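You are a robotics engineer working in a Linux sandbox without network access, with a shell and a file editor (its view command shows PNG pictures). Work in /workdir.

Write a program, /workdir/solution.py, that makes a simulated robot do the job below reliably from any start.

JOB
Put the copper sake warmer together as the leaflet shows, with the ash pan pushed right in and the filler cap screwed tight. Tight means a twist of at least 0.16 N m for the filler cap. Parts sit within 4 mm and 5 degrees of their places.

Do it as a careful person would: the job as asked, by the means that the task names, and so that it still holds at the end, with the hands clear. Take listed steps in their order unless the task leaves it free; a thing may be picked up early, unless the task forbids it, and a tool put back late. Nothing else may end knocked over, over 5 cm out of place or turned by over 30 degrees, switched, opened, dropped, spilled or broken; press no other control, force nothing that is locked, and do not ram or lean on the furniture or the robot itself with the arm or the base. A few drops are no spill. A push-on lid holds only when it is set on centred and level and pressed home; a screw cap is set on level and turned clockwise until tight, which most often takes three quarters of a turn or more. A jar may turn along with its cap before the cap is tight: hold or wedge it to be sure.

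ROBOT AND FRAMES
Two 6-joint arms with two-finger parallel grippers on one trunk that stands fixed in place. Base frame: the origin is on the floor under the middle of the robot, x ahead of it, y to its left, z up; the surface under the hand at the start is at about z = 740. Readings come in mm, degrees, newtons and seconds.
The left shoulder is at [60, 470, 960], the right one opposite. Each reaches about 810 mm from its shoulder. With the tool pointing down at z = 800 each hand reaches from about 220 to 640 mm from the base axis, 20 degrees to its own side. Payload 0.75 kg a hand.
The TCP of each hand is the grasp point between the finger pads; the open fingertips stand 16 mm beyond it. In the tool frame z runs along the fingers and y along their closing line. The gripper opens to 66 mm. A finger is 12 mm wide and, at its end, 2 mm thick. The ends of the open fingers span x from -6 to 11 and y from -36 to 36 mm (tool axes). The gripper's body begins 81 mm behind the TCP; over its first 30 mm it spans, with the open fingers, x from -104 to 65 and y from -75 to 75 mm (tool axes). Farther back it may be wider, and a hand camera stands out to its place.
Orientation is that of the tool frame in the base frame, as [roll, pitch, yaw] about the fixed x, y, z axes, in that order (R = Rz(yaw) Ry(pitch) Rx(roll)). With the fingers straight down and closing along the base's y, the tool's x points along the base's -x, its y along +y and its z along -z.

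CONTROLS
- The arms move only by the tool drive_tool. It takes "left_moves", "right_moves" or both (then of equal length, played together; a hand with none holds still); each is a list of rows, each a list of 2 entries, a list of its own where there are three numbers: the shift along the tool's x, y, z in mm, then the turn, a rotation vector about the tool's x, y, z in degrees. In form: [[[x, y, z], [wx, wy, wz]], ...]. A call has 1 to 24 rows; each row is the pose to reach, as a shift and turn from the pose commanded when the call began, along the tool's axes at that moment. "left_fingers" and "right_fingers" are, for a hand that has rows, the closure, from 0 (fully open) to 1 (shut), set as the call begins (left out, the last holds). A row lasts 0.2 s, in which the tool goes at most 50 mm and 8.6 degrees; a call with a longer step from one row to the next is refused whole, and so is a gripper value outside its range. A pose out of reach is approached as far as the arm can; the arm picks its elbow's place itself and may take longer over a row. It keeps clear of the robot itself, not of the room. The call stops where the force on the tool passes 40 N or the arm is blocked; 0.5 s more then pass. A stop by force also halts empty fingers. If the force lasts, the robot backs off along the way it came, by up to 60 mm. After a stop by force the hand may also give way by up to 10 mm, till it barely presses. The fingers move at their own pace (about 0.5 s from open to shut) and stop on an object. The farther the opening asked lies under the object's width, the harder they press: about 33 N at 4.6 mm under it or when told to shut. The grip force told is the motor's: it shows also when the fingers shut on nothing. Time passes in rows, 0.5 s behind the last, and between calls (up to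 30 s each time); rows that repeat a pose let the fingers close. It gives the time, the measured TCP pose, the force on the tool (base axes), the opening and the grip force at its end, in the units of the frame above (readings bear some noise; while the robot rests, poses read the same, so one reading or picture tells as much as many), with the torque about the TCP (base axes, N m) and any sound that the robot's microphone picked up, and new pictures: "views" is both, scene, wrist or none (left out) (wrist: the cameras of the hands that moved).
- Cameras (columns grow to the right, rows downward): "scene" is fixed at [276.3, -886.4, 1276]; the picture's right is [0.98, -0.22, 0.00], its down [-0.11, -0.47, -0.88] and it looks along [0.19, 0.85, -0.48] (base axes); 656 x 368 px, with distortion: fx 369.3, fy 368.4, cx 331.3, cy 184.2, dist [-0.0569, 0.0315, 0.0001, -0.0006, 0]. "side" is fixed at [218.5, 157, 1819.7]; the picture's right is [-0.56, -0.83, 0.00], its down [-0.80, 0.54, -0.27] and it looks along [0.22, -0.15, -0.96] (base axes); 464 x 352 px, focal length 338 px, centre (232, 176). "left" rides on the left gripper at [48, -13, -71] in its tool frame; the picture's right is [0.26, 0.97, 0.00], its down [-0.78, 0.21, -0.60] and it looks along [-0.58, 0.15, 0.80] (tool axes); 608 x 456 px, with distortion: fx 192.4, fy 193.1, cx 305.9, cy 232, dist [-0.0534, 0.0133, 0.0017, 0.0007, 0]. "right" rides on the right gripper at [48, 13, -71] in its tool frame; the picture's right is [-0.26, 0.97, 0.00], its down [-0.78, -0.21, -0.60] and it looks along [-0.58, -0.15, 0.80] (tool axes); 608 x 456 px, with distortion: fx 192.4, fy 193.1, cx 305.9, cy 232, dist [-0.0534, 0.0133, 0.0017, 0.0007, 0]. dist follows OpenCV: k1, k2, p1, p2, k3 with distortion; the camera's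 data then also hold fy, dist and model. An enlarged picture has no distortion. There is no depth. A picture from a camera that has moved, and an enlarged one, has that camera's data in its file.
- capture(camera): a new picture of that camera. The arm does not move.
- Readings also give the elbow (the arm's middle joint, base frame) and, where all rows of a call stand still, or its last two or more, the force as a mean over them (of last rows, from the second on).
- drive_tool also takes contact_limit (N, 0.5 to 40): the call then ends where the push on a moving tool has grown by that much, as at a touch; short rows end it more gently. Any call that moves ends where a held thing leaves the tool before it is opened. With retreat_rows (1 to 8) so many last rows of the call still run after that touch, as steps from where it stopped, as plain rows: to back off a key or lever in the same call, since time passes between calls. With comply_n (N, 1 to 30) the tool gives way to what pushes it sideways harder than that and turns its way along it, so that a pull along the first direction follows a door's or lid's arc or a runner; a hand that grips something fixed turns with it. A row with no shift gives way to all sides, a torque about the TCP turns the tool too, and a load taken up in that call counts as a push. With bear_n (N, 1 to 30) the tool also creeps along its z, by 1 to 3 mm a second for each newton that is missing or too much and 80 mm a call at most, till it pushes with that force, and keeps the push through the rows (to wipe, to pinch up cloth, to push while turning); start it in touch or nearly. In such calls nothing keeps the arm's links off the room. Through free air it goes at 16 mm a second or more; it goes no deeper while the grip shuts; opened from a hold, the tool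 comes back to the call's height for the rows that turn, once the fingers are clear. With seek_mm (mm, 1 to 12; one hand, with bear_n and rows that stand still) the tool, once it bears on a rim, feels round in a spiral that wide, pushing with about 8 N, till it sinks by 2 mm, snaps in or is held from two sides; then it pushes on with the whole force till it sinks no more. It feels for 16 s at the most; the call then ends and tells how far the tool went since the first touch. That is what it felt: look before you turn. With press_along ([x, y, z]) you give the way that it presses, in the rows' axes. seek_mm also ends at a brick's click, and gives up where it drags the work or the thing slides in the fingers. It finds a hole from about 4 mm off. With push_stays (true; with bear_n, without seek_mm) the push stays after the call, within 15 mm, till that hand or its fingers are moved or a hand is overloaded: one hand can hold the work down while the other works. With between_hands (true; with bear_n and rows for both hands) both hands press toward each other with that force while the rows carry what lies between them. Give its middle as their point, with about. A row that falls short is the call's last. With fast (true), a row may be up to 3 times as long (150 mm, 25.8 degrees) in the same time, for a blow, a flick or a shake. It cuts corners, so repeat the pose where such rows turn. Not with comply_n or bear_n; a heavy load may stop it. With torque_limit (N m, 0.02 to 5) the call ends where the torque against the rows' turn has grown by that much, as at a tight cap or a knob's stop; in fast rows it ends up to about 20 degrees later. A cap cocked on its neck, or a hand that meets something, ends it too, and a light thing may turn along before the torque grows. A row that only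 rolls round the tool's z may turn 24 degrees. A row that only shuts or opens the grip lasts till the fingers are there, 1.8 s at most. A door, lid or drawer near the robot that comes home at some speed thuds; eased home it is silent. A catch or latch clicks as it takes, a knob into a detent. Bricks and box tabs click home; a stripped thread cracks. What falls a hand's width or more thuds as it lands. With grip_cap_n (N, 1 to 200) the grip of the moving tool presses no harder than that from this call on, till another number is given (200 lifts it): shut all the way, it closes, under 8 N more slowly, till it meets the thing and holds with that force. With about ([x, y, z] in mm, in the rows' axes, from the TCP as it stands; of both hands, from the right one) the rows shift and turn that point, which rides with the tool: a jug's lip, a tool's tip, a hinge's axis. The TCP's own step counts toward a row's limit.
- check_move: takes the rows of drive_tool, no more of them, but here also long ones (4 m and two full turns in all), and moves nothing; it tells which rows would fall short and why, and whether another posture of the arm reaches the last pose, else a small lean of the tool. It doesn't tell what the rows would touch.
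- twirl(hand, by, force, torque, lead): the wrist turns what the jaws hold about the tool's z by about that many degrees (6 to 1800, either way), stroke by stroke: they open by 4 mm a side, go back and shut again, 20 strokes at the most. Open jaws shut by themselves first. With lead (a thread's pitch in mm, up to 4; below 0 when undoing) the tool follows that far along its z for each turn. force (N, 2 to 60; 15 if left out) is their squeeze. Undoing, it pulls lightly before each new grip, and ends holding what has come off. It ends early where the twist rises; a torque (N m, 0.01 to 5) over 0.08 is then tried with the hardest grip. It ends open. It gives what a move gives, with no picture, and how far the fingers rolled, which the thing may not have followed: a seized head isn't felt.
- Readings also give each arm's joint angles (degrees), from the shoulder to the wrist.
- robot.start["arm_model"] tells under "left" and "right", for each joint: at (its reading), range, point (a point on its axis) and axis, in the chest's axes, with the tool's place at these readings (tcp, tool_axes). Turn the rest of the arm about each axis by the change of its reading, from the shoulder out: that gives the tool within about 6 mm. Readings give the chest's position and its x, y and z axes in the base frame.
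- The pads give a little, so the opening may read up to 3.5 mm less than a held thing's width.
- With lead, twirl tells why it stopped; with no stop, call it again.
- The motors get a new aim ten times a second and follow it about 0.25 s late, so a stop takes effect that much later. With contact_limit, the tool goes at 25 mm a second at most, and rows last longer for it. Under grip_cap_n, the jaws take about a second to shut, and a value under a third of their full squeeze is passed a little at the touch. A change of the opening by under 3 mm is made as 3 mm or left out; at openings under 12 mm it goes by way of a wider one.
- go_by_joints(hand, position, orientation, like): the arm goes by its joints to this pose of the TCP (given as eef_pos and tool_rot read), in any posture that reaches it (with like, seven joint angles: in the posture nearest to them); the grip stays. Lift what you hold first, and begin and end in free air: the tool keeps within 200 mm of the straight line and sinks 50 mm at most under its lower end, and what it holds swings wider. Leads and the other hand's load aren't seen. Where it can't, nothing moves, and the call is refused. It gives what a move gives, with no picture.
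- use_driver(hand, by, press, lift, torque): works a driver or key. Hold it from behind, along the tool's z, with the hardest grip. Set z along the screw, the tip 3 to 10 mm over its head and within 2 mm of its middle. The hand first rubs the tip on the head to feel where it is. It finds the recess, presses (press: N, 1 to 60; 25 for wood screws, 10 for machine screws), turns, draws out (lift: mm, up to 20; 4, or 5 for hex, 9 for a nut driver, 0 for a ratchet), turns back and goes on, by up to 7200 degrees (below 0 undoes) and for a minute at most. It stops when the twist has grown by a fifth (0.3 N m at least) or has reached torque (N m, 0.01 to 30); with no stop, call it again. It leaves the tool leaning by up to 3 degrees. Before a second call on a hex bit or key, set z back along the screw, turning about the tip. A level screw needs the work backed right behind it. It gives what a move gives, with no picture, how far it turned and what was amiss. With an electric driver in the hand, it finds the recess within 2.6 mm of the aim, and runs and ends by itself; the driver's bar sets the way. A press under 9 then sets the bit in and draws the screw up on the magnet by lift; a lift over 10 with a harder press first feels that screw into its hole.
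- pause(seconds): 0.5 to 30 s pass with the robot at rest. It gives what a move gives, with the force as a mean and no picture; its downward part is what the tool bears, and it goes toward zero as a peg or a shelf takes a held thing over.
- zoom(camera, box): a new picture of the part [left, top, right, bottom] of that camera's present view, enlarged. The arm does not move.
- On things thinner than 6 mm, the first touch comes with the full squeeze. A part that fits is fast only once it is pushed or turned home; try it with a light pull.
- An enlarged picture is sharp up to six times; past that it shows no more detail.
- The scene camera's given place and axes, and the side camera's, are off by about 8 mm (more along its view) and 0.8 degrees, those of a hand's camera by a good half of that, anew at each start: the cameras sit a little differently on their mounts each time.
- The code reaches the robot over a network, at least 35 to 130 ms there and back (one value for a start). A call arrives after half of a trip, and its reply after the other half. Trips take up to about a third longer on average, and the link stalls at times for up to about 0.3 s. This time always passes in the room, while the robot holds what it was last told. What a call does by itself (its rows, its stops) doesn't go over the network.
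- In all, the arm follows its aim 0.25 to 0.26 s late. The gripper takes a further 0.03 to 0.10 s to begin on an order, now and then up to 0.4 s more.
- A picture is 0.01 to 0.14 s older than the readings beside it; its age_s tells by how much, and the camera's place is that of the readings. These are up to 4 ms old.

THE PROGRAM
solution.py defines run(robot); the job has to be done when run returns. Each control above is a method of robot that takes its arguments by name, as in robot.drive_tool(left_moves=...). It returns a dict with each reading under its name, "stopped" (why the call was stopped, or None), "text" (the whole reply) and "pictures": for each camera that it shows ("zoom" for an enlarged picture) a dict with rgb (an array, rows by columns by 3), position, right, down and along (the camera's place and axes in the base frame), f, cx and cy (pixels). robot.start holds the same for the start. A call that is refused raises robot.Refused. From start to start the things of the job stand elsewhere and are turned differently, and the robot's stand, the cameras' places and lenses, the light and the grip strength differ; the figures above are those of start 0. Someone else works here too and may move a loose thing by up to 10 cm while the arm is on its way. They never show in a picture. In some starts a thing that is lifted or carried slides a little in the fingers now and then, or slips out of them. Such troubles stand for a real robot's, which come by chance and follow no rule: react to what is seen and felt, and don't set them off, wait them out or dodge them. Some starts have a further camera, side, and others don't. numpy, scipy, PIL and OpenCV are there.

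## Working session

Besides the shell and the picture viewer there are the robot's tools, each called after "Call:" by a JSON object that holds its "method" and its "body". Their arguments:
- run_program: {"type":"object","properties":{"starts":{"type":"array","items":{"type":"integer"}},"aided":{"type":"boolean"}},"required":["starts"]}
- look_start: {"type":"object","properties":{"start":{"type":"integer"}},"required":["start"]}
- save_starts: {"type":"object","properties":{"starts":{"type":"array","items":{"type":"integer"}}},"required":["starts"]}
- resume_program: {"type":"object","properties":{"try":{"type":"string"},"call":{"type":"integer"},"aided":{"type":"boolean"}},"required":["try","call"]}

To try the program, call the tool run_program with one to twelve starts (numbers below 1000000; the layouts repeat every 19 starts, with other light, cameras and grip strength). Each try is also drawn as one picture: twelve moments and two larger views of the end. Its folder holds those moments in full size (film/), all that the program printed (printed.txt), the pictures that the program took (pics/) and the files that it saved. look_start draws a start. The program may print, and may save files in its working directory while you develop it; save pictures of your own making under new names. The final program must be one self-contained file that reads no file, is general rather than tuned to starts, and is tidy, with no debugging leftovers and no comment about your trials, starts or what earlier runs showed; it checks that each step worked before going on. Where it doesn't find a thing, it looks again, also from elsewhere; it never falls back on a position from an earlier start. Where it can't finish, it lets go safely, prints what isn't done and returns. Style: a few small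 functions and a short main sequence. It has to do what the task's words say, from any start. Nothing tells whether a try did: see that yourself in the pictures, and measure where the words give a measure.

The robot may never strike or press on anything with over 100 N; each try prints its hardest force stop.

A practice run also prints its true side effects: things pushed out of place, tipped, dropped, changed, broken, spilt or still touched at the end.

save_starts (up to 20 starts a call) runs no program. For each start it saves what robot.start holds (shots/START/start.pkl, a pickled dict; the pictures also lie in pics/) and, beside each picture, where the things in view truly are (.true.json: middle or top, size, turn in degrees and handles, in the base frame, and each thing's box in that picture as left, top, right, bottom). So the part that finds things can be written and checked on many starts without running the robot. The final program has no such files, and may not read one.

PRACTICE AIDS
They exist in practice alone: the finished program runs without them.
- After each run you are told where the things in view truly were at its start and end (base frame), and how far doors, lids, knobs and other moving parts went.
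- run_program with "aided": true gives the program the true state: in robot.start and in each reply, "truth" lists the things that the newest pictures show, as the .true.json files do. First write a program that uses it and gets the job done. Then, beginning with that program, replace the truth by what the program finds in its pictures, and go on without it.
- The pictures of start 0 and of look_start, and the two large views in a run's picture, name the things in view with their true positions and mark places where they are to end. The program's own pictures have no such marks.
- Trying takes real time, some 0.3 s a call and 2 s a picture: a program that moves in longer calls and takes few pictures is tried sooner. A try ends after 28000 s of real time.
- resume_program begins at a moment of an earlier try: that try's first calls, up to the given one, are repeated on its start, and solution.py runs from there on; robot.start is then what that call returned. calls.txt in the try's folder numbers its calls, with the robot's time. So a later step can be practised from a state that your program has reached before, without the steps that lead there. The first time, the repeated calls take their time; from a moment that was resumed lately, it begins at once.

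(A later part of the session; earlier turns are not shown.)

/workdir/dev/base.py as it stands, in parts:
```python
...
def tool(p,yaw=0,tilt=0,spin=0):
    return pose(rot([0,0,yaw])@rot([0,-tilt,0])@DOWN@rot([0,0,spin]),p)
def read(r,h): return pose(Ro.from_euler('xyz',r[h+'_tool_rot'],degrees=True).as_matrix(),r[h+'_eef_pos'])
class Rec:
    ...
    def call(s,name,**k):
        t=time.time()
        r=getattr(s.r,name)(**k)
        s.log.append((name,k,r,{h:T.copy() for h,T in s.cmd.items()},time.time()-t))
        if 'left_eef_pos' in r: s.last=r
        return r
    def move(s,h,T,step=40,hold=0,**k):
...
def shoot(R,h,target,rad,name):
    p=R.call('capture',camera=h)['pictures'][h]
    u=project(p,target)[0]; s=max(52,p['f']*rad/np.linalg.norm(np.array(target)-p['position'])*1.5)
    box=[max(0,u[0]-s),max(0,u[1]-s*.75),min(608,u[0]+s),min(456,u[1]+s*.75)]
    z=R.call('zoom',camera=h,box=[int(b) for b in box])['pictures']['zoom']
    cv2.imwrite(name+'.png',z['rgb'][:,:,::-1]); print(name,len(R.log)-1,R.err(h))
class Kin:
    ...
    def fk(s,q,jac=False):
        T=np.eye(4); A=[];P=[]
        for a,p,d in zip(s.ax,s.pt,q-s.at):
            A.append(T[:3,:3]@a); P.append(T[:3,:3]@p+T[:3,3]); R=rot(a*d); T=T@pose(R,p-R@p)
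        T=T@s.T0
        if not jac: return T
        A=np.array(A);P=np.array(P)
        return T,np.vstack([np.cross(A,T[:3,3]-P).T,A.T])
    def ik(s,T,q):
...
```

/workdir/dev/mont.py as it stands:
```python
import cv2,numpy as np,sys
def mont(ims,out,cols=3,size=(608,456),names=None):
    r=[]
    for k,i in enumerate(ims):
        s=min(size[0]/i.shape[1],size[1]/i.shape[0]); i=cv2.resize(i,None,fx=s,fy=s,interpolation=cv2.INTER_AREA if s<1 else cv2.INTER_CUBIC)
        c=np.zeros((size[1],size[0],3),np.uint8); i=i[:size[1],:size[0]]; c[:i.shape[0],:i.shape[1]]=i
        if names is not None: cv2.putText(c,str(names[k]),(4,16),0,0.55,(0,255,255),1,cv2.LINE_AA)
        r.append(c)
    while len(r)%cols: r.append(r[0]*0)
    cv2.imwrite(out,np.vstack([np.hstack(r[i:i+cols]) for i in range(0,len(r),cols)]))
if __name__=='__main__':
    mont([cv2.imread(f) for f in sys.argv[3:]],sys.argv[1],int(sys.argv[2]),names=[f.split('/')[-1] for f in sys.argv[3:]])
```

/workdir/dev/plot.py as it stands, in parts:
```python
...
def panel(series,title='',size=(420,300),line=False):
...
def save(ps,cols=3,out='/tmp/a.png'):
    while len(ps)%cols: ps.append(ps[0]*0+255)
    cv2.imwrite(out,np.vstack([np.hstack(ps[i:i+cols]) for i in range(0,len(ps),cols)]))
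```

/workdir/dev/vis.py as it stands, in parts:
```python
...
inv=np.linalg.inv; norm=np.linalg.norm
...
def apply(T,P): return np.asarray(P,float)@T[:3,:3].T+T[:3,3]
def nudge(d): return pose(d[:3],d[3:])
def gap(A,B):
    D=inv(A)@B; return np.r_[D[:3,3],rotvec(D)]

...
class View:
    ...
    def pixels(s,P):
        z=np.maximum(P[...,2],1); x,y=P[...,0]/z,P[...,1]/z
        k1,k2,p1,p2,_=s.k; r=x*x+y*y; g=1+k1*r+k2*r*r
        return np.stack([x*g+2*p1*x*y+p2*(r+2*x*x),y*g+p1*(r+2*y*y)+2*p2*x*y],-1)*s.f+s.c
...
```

View /tmp/a.png

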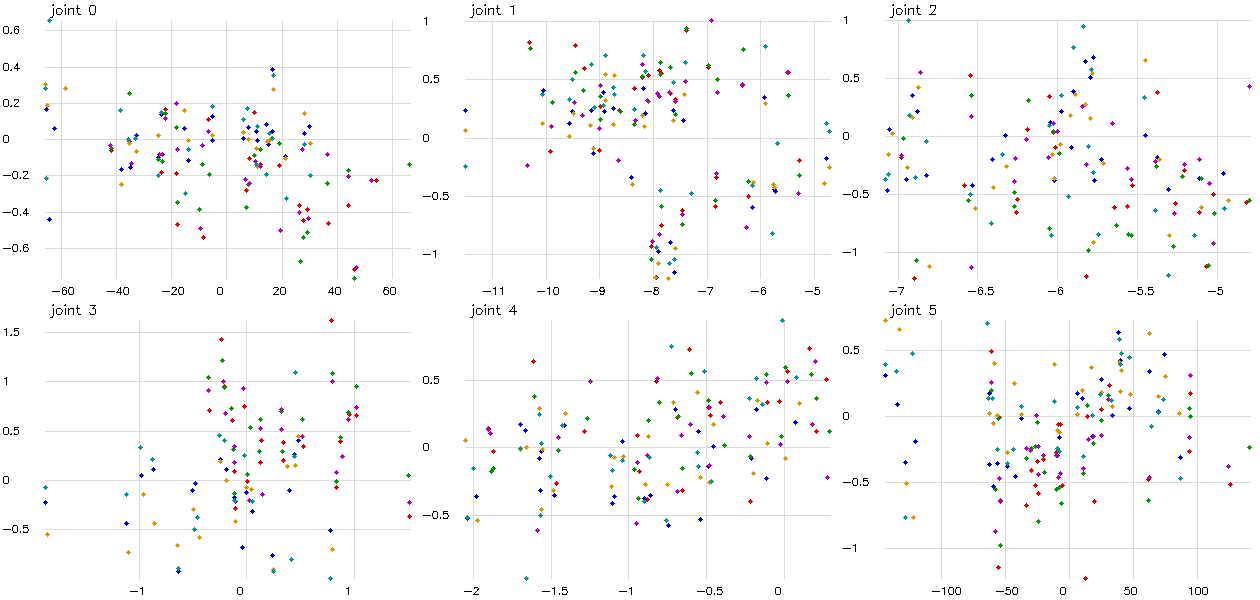

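```bash
cd /workdir; cat > solution.py <<'E'
import sys; sys.path.insert(0,'/workdir/dev')
from base import *
def run(robot):
    R=Rec(robot); out=[]
    for h,o,sg in(('left','right',1),('right','left',-1)):
        R.move(o,tool([330,-sg*470,1050],0,0))
        K=Kin(robot.start,h)
        for p,yaw,tilt in(([500,sg*30,950],-40*sg,30),([380,sg*250,900],-20*sg,10)):
            r=R.move(h,tool(p,yaw,tilt),hold=2); q0=K.ik(R.cmd[h],np.array(r[h+'_joint angles'])[K.k]); F=np.linalg.inv(K.fk(q0))@R.cmd[h]
            rec=[]
            for d in list(np.arange(0,2,.25))+list(np.arange(2,-2,-.25))+list(np.arange(-2,.9,.25))+[1,1.05,1.1,1.15,1.2,1.25,1.3,1.35,1.4]:
                q=q0+d*np.array([1,1,-1,1,1,1]); r=R.move(h,K.fk(q)@F,hold=1)
                rec.append(np.r_[q-q0,K.ik(read(r,h),q)-q0,np.array(r[h+'_joint angles'])[K.k]-q0,r[h+'_wrist_force']])
            out.append(np.array(rec))
            R.move(h,tool([p[0],p[1],1000],yaw,tilt))
    pickle.dump(out,open('hyst.pkl','wb'))
E

```

```text
(no output)
```

Call:
{"method": "run_program", "body": {"starts": [1]}}

```text
start 1: the program ran to its end; ended at 195 s after 190 calls; force stops 0; side effects: none; picture: runs/008_start1/film.png
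truly, at the start (base frame, mm): copper warmer body middle [631.0, -73.0, 809.0], turned -67.0 degrees; ash pan middle [512.0, 196.0, 755.0], turned -87.0 degrees; iron fire pot middle [527.0, 335.0, 778.0], turned -92.0 degrees; charcoal briquette middle [417.0, 305.0, 763.0], turned -114.0 degrees; snack grill middle [697.0, 223.0, 772.0], turned 25.0 degrees; bath cover middle [433.0, -392.0, 757.0], turned -110.0 degrees; tin beaker middle [618.0, -300.0, 798.0], turned -73.0 degrees; beaker lid middle [346.0, -24.0, 754.0], turned -118.0 degrees; tin beaker middle [629.0, -419.0, 798.0], turned -114.0 degrees; beaker lid middle [356.0, -192.0, 754.0], turned -91.0 degrees; sake thermometer middle [629.0, 354.0, 786.0], turned -90.0 degrees; filler cap middle [427.0, 29.0, 749.0], turned -97.0 degrees
truly, at the end (base frame, mm): copper warmer body middle [631.0, -73.0, 809.0], turned -67.0 degrees; ash pan middle [512.0, 196.0, 755.0], turned -87.0 degrees; iron fire pot middle [527.0, 335.0, 778.0], turned -92.0 degrees; charcoal briquette middle [417.0, 305.0, 763.0], turned -114.0 degrees; snack grill middle [697.0, 223.0, 772.0], turned 25.0 degrees; bath cover middle [433.0, -392.0, 757.0], turned -110.0 degrees; tin beaker middle [618.0, -300.0, 798.0], turned -73.0 degrees; beaker lid middle [346.0, -24.0, 754.0], turned -118.0 degrees; tin beaker middle [629.0, -419.0, 798.0], turned -114.0 degrees; beaker lid middle [356.0, -192.0, 754.0], turned -91.0 degrees; sake thermometer middle [629.0, 354.0, 786.0], turned -90.0 degrees; filler cap middle [427.0, 29.0, 749.0], turned -97.0 degrees
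```

```bash
cd /workdir/dev; python3 -c "
import pickle,plot,numpy as np
H=pickle.load(open('../runs/008_start1/hyst.pkl','rb'))
plot.save([plot.panel([(r[:,j],r[:,j]-r[:,6+j]) for r in H],f'joint {j}: cmd-actual vs cmd',line=True) for j in range(6)],out='/tmp/h.png')
np.set_printoptions(precision=2,suppress=True,linewidth=200)
print(H[0][-12:,:12])
"
```

```text
[[ 0.25  0.25 -0.25  0.25  0.25  0.25  0.11 -0.14 -0.06  0.26  0.17  0.36]
 [ 0.5   0.5  -0.5   0.5   0.5   0.5   0.33  0.11 -0.18  0.56  0.41  0.55]
 [ 0.75  0.75 -0.75  0.75  0.75  0.75  0.53  0.12  0.02  0.98  0.44  0.65]
 [ 1.    1.   -1.    1.    1.    1.    0.8   0.6  -0.57  1.32  1.2   0.88]
 [ 1.05  1.05 -1.05  1.05  1.05  1.05  0.85  0.68 -0.67  1.3   1.23  0.93]
 [ 1.1   1.1  -1.1   1.1   1.1   1.1   0.95  0.83 -0.78  1.19  1.3   1.18]
 [ 1.15  1.15 -1.15  1.15  1.15  1.15  1.03  0.79 -0.68  1.25  1.13  1.21]
 [ 1.2   1.2  -1.2   1.2   1.2   1.2   1.16  0.87 -0.84  1.19  1.31  1.36]
 [ 1.25  1.25 -1.25  1.25  1.25  1.25  1.18  0.89 -0.92  1.22  1.57  1.36]
 [ 1.3   1.3  -1.3   1.3   1.3   1.3   1.24  1.01 -1.1   1.19  1.64  1.43]
 [ 1.35  1.35 -1.35  1.35  1.35  1.35  1.25  0.99 -1.07  1.45  1.38  1.37]
 [ 1.4   1.4  -1.4   1.4   1.4   1.4   1.25  1.02 -1.09  1.45  1.38  1.37]]
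```

View /tmp/h.png

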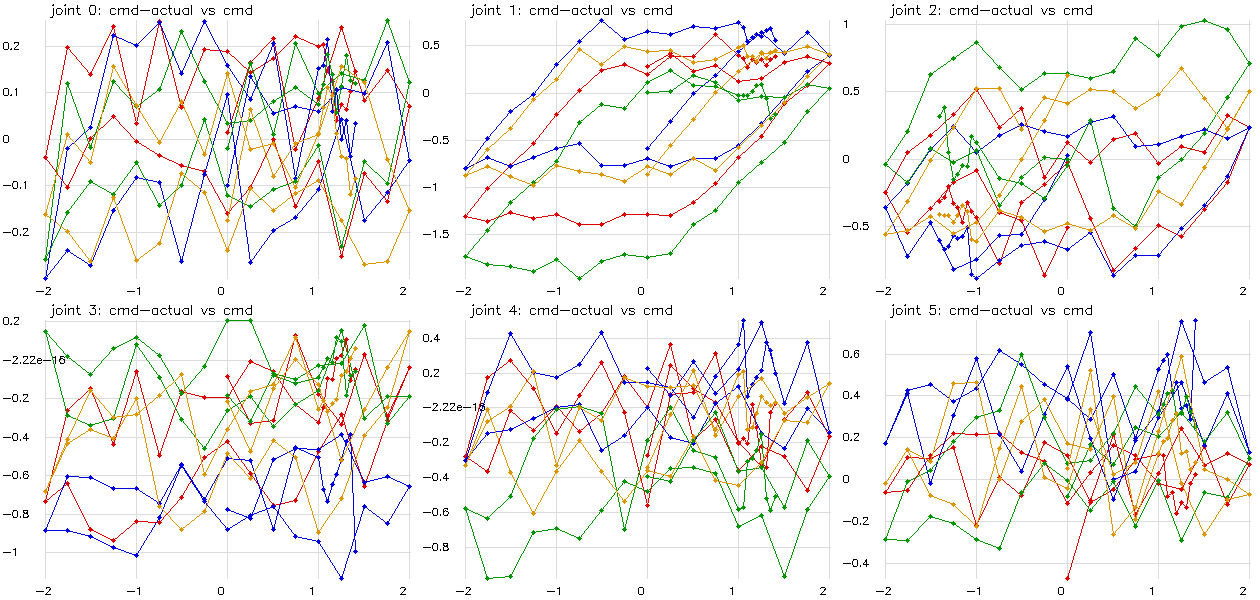

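```bash
cd /workdir/dev; python3 -c "
import pickle,plot,numpy as np
H=pickle.load(open('../runs/008_start1/hyst.pkl','rb'))
plot.save([plot.panel([(r[:,j],r[:,j]-r[:,12+j]) for r in H],f'joint {j}: cmd-jointreading vs cmd',line=True) for j in range(6)],out='/tmp/h.png')
np.set_printoptions(precision=2,suppress=True,linewidth=200)
print(H[0][-10:,6:18]); print([(r[:,6:12]-r[:,12:18]).std(0) for r in H])
from base import *
from vis import *
np.set_printoptions(precision=2,suppress=True,linewidth=200)
L=pickle.load(open('../runs/007_start1/log.pkl','rb')); K=Kin(L[0][2],'left')
A=[];B=[];C=[]
for e in L:
    r=e[2]
    if e[0]=='drive_tool' and 'left' in r.get('pictures',{}):
        T=read(r,'left'); c=View(r['pictures']['left']).T; F=K.fk(np.array(r['left_joint angles'])[K.k])
        A.append(gap(T,c));B.append(gap(F,c));C.append(gap(F,T))
for X in(A,B,C): print(np.mean(X,0),np.std(X,0))
"
```

```text
[[ 0.53  0.12  0.02  0.98  0.44  0.65  0.55  0.19 -0.03  0.98  0.5   0.65]
 [ 0.8   0.6  -0.57  1.32  1.2   0.88  0.85  0.59 -0.53  1.28  1.2   0.95]
 [ 0.85  0.68 -0.67  1.3   1.23  0.93  0.85  0.69 -0.63  1.28  1.2   0.95]
 [ 0.95  0.83 -0.78  1.19  1.3   1.18  0.95  0.79 -0.73  1.28  1.2   1.05]
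 [ 1.03  0.79 -0.68  1.25  1.13  1.21  1.05  0.79 -0.73  1.28  1.2   1.15]
 [ 1.16  0.87 -0.84  1.19  1.31  1.36  1.15  0.89 -0.83  1.28  1.2   1.35]
 [ 1.18  0.89 -0.92  1.22  1.57  1.36  1.15  0.89 -0.93  1.18  1.5   1.35]
 [ 1.24  1.01 -1.1   1.19  1.64  1.43  1.25  0.99 -1.03  1.18  1.6   1.35]
 [ 1.25  0.99 -1.07  1.45  1.38  1.37  1.25  0.99 -1.03  1.48  1.3   1.35]
 [ 1.25  1.02 -1.09  1.45  1.38  1.37  1.25  0.99 -1.03  1.48  1.3   1.35]]
[array([0.03, 0.04, 0.07, 0.05, 0.08, 0.07]), array([0.04, 0.03, 0.04, 0.05, 0.05, 0.06]), array([0.03, 0.05, 0.08, 0.06, 0.06, 0.07]), array([0.04, 0.04, 0.04, 0.05, 0.06, 0.07])]
[ 48.81 -13.37 -71.75 -31.16 -23.98  72.46] [0.43 0.52 0.24 0.03 0.04 0.03]
[ 48.79 -13.49 -71.86 -31.18 -23.99  72.46] [0.38 0.57 0.35 0.04 0.04 0.05]
[-0.03 -0.1  -0.12 -0.01 -0.01 -0.  ] [0.2  0.25 0.26 0.04 0.05 0.04]
```

View /tmp/h.png

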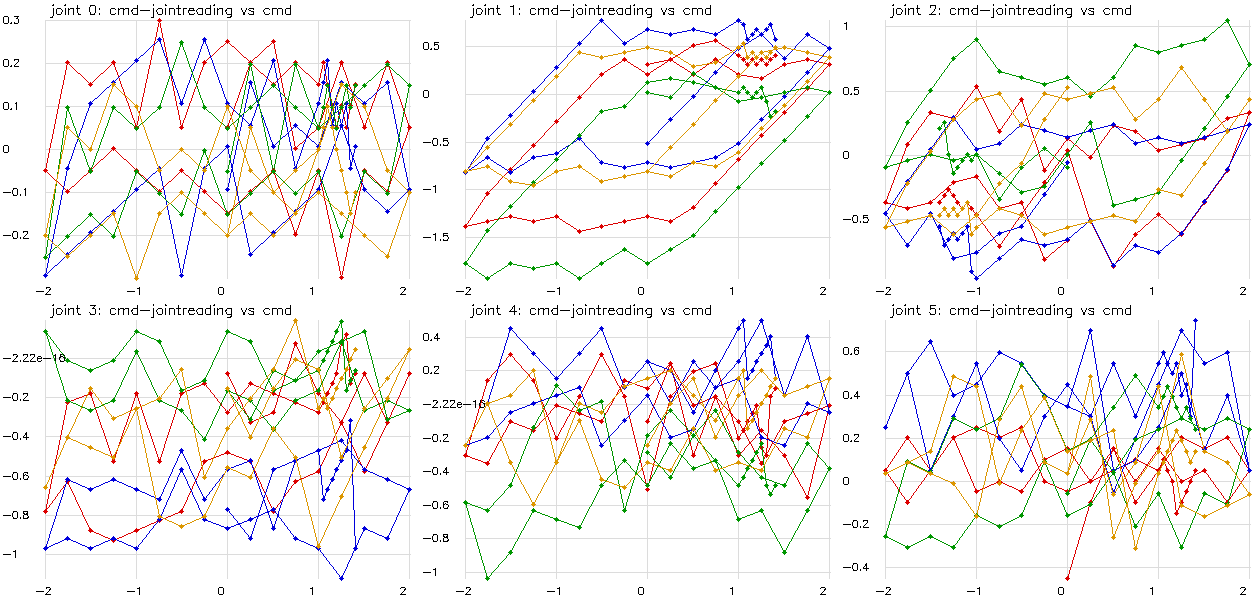

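```bash
cd /workdir; cat > solution.py <<'E'
import sys; sys.path.insert(0,'/workdir/dev')
from base import *
def run(robot):
    R=Rec(robot)
    for h,sg in(('left',1),('right',-1)):
        R.move(h,tool([330,sg*470,900],0,-10))
        for c in(0,.25,.5,.75,1):
            r=R.call('drive_tool',**{h+'_moves':[[[0,0,0],[0,0,0]]]*3,h+'_fingers':c},views='wrist')
            R.call('zoom',camera=h,box=[155,110,455,335])
        R.call('drive_tool',**{h+'_moves':[[[0,0,0],[0,0,0]]]*3,h+'_fingers':0})
    R.move('right',tool([330,-300,1100],0,0))
    for spin in(0,-45,-90,-135):
        R.move('left',tool([380,110,1000],0,0,spin))
        R.move('right',tool([380,-90,1110],90,25))
        shoot(R,'right',[380,110,1060],110,f'x{spin}')
    for k in range(6):
        r=R.call('drive_tool',left_moves=[[[0,0,0],[0,0,0]]]*2); print(r['left_eef_pos'],r['left_tool_rot'])
    R.save()
E

```

```text
(no output)
```

Call:
{"method": "run_program", "body": {"starts": [1]}}

```text
start 1: the program ran to its end; ended at 44 s after 47 calls; force stops 0; side effects: none; picture: runs/009_start1/film.png
truly, at the start (base frame, mm): copper warmer body middle [631.0, -73.0, 809.0], turned -67.0 degrees; ash pan middle [512.0, 196.0, 755.0], turned -87.0 degrees; iron fire pot middle [527.0, 335.0, 778.0], turned -92.0 degrees; charcoal briquette middle [417.0, 305.0, 763.0], turned -114.0 degrees; snack grill middle [697.0, 223.0, 772.0], turned 25.0 degrees; bath cover middle [433.0, -392.0, 757.0], turned -110.0 degrees; tin beaker middle [618.0, -300.0, 798.0], turned -73.0 degrees; beaker lid middle [346.0, -24.0, 754.0], turned -118.0 degrees; tin beaker middle [629.0, -419.0, 798.0], turned -114.0 degrees; beaker lid middle [356.0, -192.0, 754.0], turned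 -91.0 degrees; sake thermometer middle [629.0, 354.0, 786.0], turned -90.0 degrees; filler cap middle [427.0, 29.0, 749.0], turned -97.0 degrees
truly, at the end (base frame, mm): copper warmer body middle [631.0, -73.0, 809.0], turned -67.0 degrees; ash pan middle [512.0, 196.0, 755.0], turned -87.0 degrees; iron fire pot middle [527.0, 335.0, 778.0], turned -92.0 degrees; charcoal briquette middle [417.0, 305.0, 763.0], turned -114.0 degrees; snack grill middle [697.0, 223.0, 772.0], turned 25.0 degrees; bath cover middle [433.0, -392.0, 757.0], turned -110.0 degrees; tin beaker middle [618.0, -300.0, 798.0], turned -73.0 degrees; beaker lid middle [346.0, -24.0, 754.0], turned -118.0 degrees; tin beaker middle [629.0, -419.0, 798.0], turned -114.0 degrees; beaker lid middle [356.0, -192.0, 754.0], turned -91.0 degrees; sake thermometer middle [629.0, 354.0, 786.0], turned -90.0 degrees; filler cap middle [427.0, 29.0, 749.0], turned -97.0 degrees
x0 29 right cmd [ 380.  -90. 1110.] lag [ 0.7 -1.9 -1.3] rot [-0.4  0.  -0.5] F [-10.3  -9.2  -7.6] q [ 42.7  16.3   0.   62.4  17.7  84.3 -46. ] w 65.9 st None
x-45 33 right cmd [ 380.  -90. 1110.] lag [ 1.2 -1.3 -0.2] rot [-0.3  0.  -0.2] F [-7.8 -8.5 -6. ] q [ 42.7  16.5   0.   61.9  17.8  84.5 -46.1] w 65.9 st None
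x-90 37 right cmd [ 380.  -90. 1110.] lag [ 1.3 -1.1  0. ] rot [-0.3  0.  -0.2] F [-6.1 -5.5 -4.6] q [ 42.7  16.5   0.   61.8  17.8  84.6 -46.1] w 65.9 st None
x-135 41 right cmd [ 380.  -90. 1110.] lag [ 1.3 -1.   0.1] rot [-0.3  0.  -0.2] F [-5.8 -5.  -3.5] q [ 42.7  16.5   0.   61.8  17.9  84.6 -46.2] w 65.9 st None
[379.6, 110.0, 1001.1] [179.6, -0.3, -53.1]
[379.6, 110.1, 1001.0] [179.6, -0.2, -53.1]
[379.6, 110.1, 1001.0] [179.6, -0.2, -53.1]
[379.6, 110.2, 1000.9] [179.6, -0.2, -53.1]
[379.6, 110.2, 1000.9] [179.6, -0.2, -53.1]
[379.6, 110.2, 1000.8] [179.6, -0.2, -53.0]
```

```bash
cd /workdir/dev; python3 -c "
import pickle,cv2,numpy as np
from mont import mont
L=pickle.load(open('../runs/009_start1/log.pkl','rb'))
Z=[(i,e[2]['pictures']['zoom']) for i,e in enumerate(L) if e[0]=='zoom']
g=lambda a:(255*(a[:,:,::-1]/255.)**.6).astype(np.uint8)
mont([g(Z[k][1]['rgb']) for k in(0,2,4,5,7,9)],'/tmp/a.png',3,(608,454),[Z[k][0] for k in(0,2,4,5,7,9)])
mont([g(z['rgb'][::-1,::-1]) for i,z in Z[10:]],'/tmp/b.png',2,(608,454),[i for i,z in Z[10:]])
print([(i,L[i-1][2].get('left_width'),L[i-1][2].get('right_width')) for i,z in Z[:10]])
"
```

```text
[(3, 66.0, 66.0), (5, 50.0, 66.0), (7, 33.0, 66.0), (9, 17.1, 66.0), (11, 0.0, 66.0), (15, 65.9, 66.0), (17, 65.9, 50.0), (19, 65.9, 33.0), (21, 65.9, 17.1), (23, 65.9, 0.0)]
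```

View /tmp/a.png

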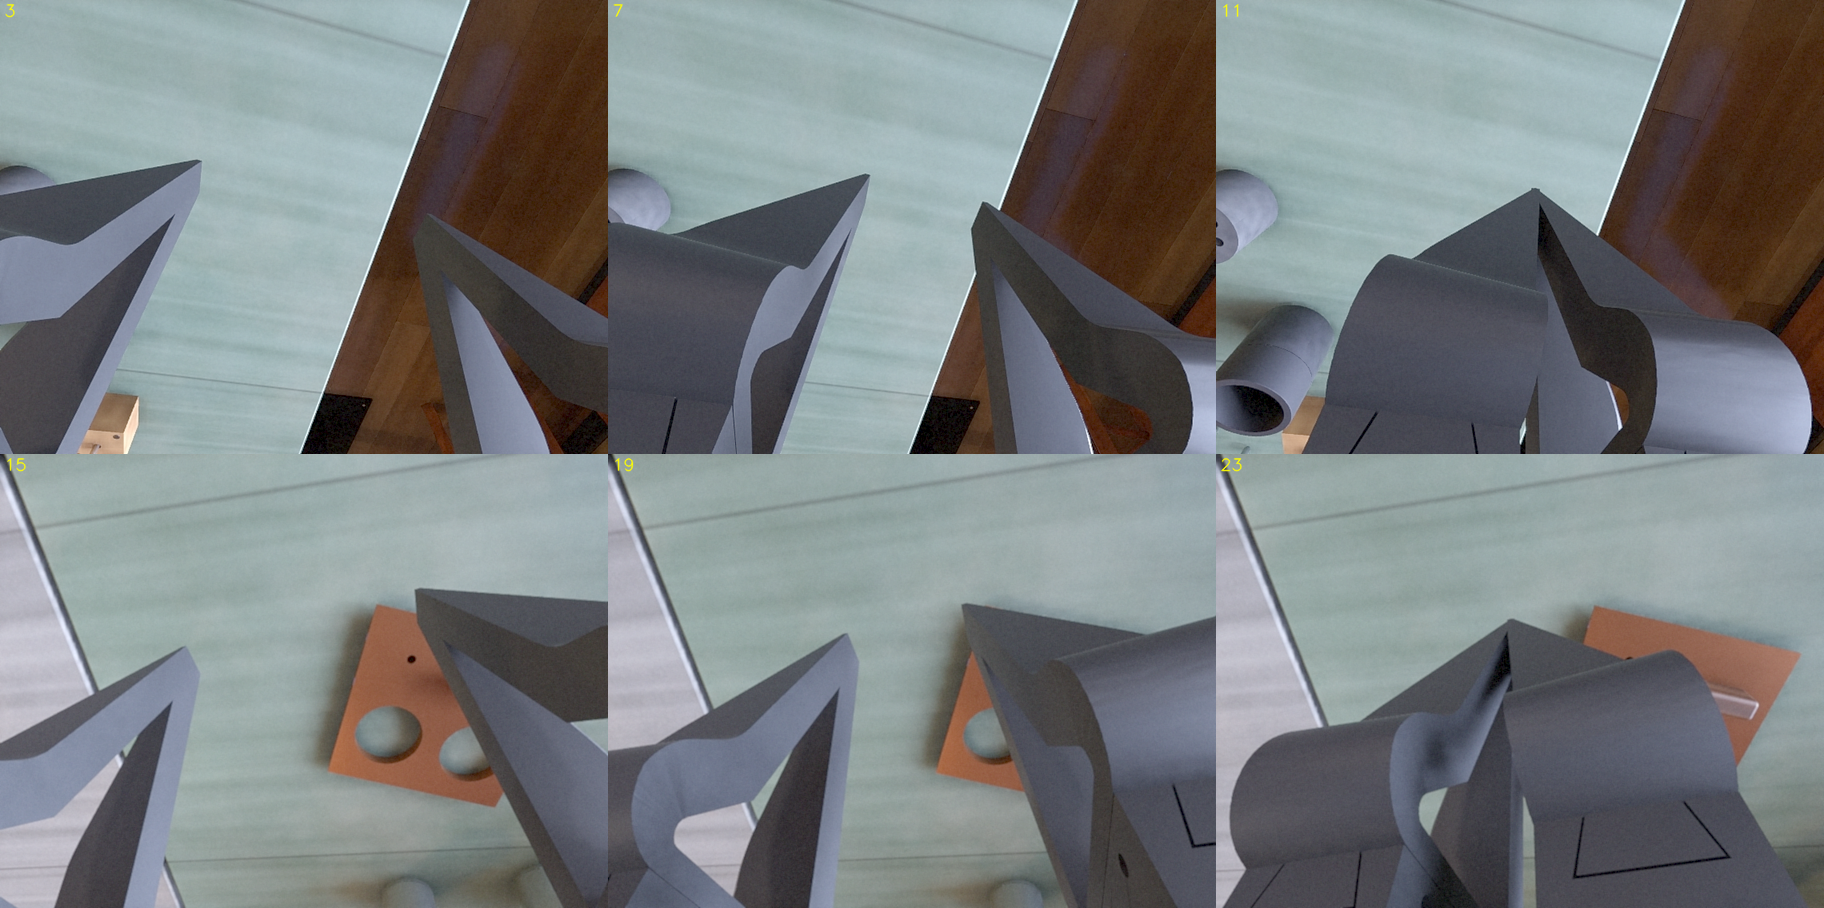

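View /tmp/b.png

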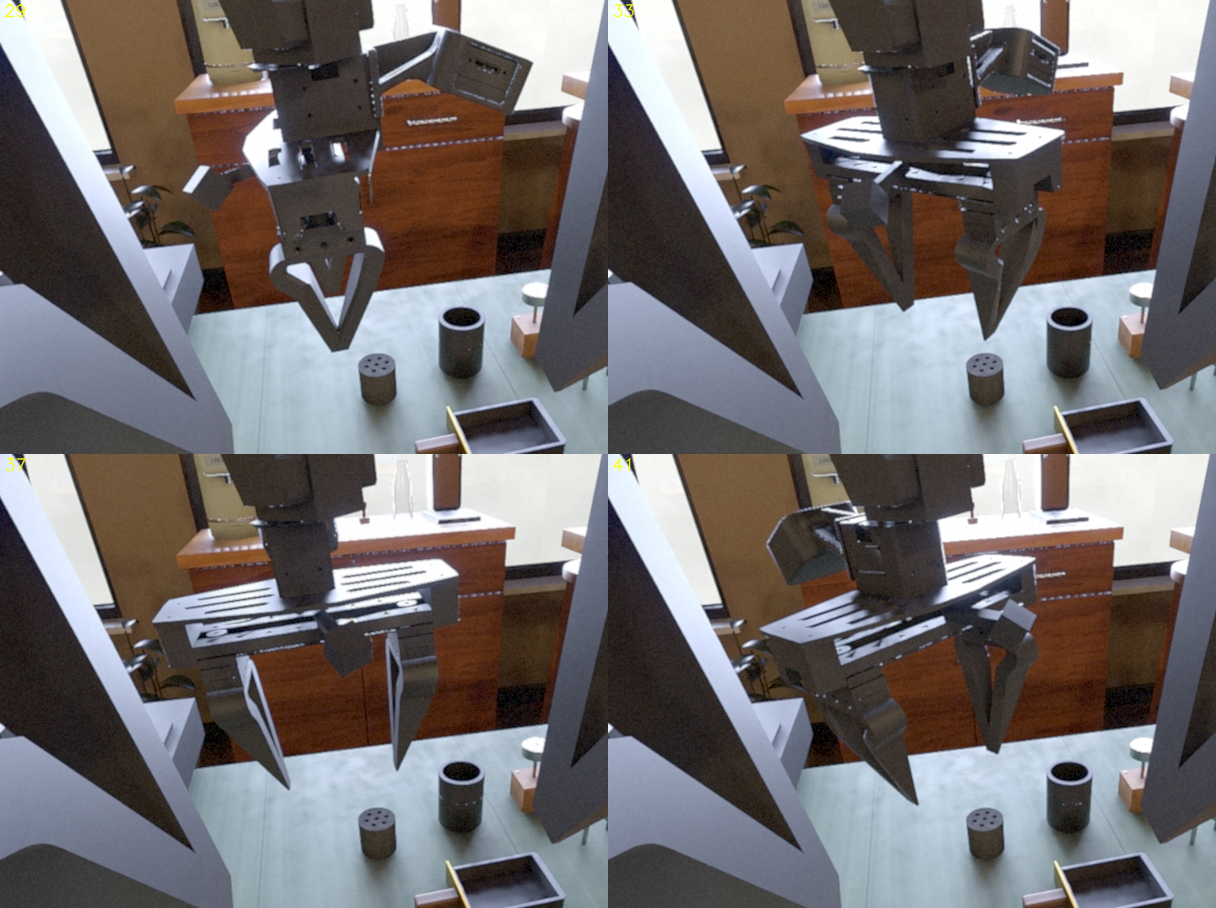

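```bash
cd /workdir/dev; cat > fg1.py <<'E'
import pickle,numpy as np
from vis import *
from base import read
from scipy.optimize import least_squares
np.set_printoptions(precision=2,suppress=True,linewidth=200)
L=pickle.load(open('../runs/009_start1/log.pkl','rb'))
V={i:View(L[i][2]['pictures']['zoom']) for i in(3,7,11,15,19,23)}
W={3:66,7:33,11:0,15:66,19:33,23:0}
NOM={'left':inv(read(L[2][2],'left'))@V[3].T,'right':inv(read(L[14][2],'right'))@V[15].T}
NOM['left'][:3,3]=[48,-13,-71]; NOM['right'][:3,3]=[48,13,-71]
# name, image, side, pixel
O=[('tip',3,-1,(201,161)),('tip',3,1,(427,214)),('tip',7,-1,(262,176)),('tip',7,1,(375,202)),('tip',15,-1,(186,193)),('tip',15,1,(416,135)),('tip',19,-1,(239,180)),('tip',19,1,(354,151)),('tip',11,1,(320,189)),('tip',23,1,(296,165)),
('far',3,-1,(198,190)),('far',3,1,(413,236)),('far',7,1,(363,228)),('far',15,-1,(200,220)),('far',15,1,(417,168)),('far',19,-1,(250,208)),
('apex',3,-1,(175,214)),('apex',3,1,(447,280)),('apex',7,-1,(243,227)),('apex',7,1,(383,262)),('apex',15,-1,(172,247)),('apex',15,1,(444,186)),('apex',19,-1,(232,232)),
('neck',3,-1,(72,245)),('neck',7,1,(480,324)),('neck',15,-1,(35,305)),('neck',15,1,(552,192)),('neck',19,-1,(133,284)),('neck',11,1,(386,305)),('neck',23,-1,(236,260)),
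('in',3,-1,(60,317)),('in',15,-1,(55,362)),('in',19,-1,(146,346)),('in',11,1,(366,366)),('in',23,-1,(252,328)),
]
names=['tip','far','apex','neck','in']
def res(x):
    M={'left':NOM['left']@nudge(x[:6]),'right':NOM['right']@nudge(x[6:12])}; P=dict(zip(names,x[12:].reshape(-1,2)))
    r=[V[i].pixels(apply(inv(M['left' if i<12 else 'right']),[P[n][0],s*W[i]/2,P[n][1]]))-u for n,i,s,u in O]
    return np.r_[np.ravel(r),x[:12]/np.tile([8,8,8,.5,.5,.5],2),(P['tip'][1]-16)*5,(P['tip'][0]+P['far'][0])*5]
f=least_squares(res,np.r_[np.zeros(12),6,16,-6,16,0,0,20,-20,12,-20])
print(f.x[:12].reshape(2,6)); print(dict(zip(names,f.x[12:].reshape(-1,2)))); print(f.fun[:2*len(O)].std())
M={'left':NOM['left']@nudge(f.x[:6]),'right':NOM['right']@nudge(f.x[6:12])}
print({h:M[h][:3,3] for h in M})
def onface(i,s,u,dy=0):
    T=M['left' if i<12 else 'right']; d=T[:3,:3]@np.r_[(np.array(u)-V[i].c)/V[i].f,1]; t=(s*(W[i]/2+dy)-T[1,3])/d[1]; return (T[:3,3]+t*d)[[0,2]]
print('far edge',onface(15,-1,(160,450)),onface(15,-1,(180,340)),onface(3,1,(458,450)),onface(3,-1,(85,450)))
print('hole far',onface(15,-1,(122,450)),onface(3,1,(482,450)),onface(3,-1,(58,450)))
print('bulge',[onface(19,-1,u) for u in((75,286),(45,305),(25,340),(28,390),(55,430))],[onface(7,1,u) for u in((530,337),(565,360),(584,410))])
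def onside(i,s,u,a,b):
    T=M['left' if i<12 else 'right']; d=T[:3,:3]@np.r_[(np.array(u)-V[i].c)/V[i].f,1]; n=np.array([b[1]-a[1],0,a[0]-b[0]]); t=(n@[a[0],0,a[1]]-n@T[:3,3])/(n@d); p=T[:3,3]+t*d; return p*[1,s,1]-[0,W[i]/2,0]
P=dict(zip(names,f.x[12:].reshape(-1,2)))
for i,s,u in((3,-1,(195,159)),(3,-1,(0,197)),(7,-1,(68,234)),(11,-1,(205,255)),(11,1,(468,314)),(15,1,(607,148)),(19,1,(537,180)),(23,-1,(150,266)),(23,1,(410,205))): print(i,onside(i,s,u,P['tip'],P['neck']))
pickle.dump(M,open('fg1.pkl','wb'))
E
python3 fg1.py
```

```text
[[-2.77  1.69 -4.79  0.69  0.54 -0.27]
 [ 2.1   5.61 -6.14 -0.89 -0.79  0.55]]
{'tip': array([ 4.7 , 16.01]), 'far': array([-4.7 , 16.71]), 'apex': array([ 1.31, -6.18]), 'neck': array([ 20.77, -43.88]), 'in': array([ 13.78, -48.1 ])}
5.073524395014172
{'left': array([ 48.75, -16.07, -75.85]), 'right': array([ 46.65,  14.81, -79.27])}
far edge [-17.65 -46.11] [-12.7  -23.49] [-16.17 -39.94] [-16.03 -47.94]
hole far [ -7.62 -50.42] [ -9.48 -43.02] [ -4.65 -53.2 ]
bulge [array([ 27.06, -50.42]), array([ 28.43, -54.45]), array([ 27.92, -58.22]), array([ 24.94, -61.31]), array([ 20.39, -62.6 ])] [array([ 24.25, -48.41]), array([ 26.24, -52.94]), array([ 24.97, -57.42])]
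3 [ 4.88  0.24 15.35]
3 [ 18.66  12.59 -36.02]
7 [ 20.31  18.35 -42.18]
11 [ 19.83  20.46 -40.39]
11 [ 20.23  13.73 -41.86]
15 [ 17.93  13.62 -33.31]
19 [ 19.52  18.86 -39.23]
23 [ 19.24  16.73 -38.17]
23 [ 19.12  20.71 -37.72]
```

```bash
cd /workdir/dev; python3 - <<'E'
s=open('fg1.py').read()
a=s.index("def res(x):"); b=s.index("M={'left':NOM['left']@nudge(f.x[:6])")
s=s[:a]+'''def res(x):
    M={'left':NOM['left']@nudge(x[:6]),'right':NOM['right']@nudge(x[6:12])}; P=dict(zip(names,x[13:].reshape(-1,4)))
    r=[V[i].pixels(apply(inv(M['left' if i<12 else 'right']),[P[n][0]+s*P[n][3],s*(x[12]*W[i]/2+P[n][2]),P[n][1]]))-u for n,i,s,u in O]
    return np.r_[np.ravel(r),x[:12]/np.tile([8,8,8,.5,.5,.5],2),(P['tip'][1]-16)*5,(P['tip'][0]+P['far'][0])*5,(x[12]-1)*100]
f=least_squares(res,np.r_[np.zeros(12),1,6,16,0,0,-6,16,0,0,0,0,0,0,20,-20,0,0,12,-20,0,0])
print(f.x[:13]); print(dict(zip(names,f.x[13:].reshape(-1,4)))); print(f.fun[:2*len(O)].std())
for o,r in zip(O,f.fun[:2*len(O)].reshape(-1,2)):
    if norm(r)>3: print(o,r)
'''
open('fg2.py','w').write(s)
E
python3 fg2.py
```

```text
[-1.5   0.6  -8.01  0.02 -0.34 -0.3   0.46  7.41 -6.82  0.26  0.54  0.04  1.  ]
{'tip': array([ 5.04, 16.01,  0.1 ,  0.13]), 'far': array([-5.04, 17.62,  0.42,  0.2 ]), 'apex': array([ 0.4 , -4.87,  1.13, -0.43]), 'neck': array([ 16.43, -38.87,   5.04,   0.1 ]), 'in': array([  8.39, -44.09,   4.87,   0.3 ])}
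1.388498654051575
('apex', 3, 1, (447, 280)) [-3.83 -5.  ]
('apex', 15, -1, (172, 247)) [-3.15  0.31]
('neck', 7, 1, (480, 324)) [2.92 0.99]
('neck', 11, 1, (386, 305)) [-3.6  -0.01]
```

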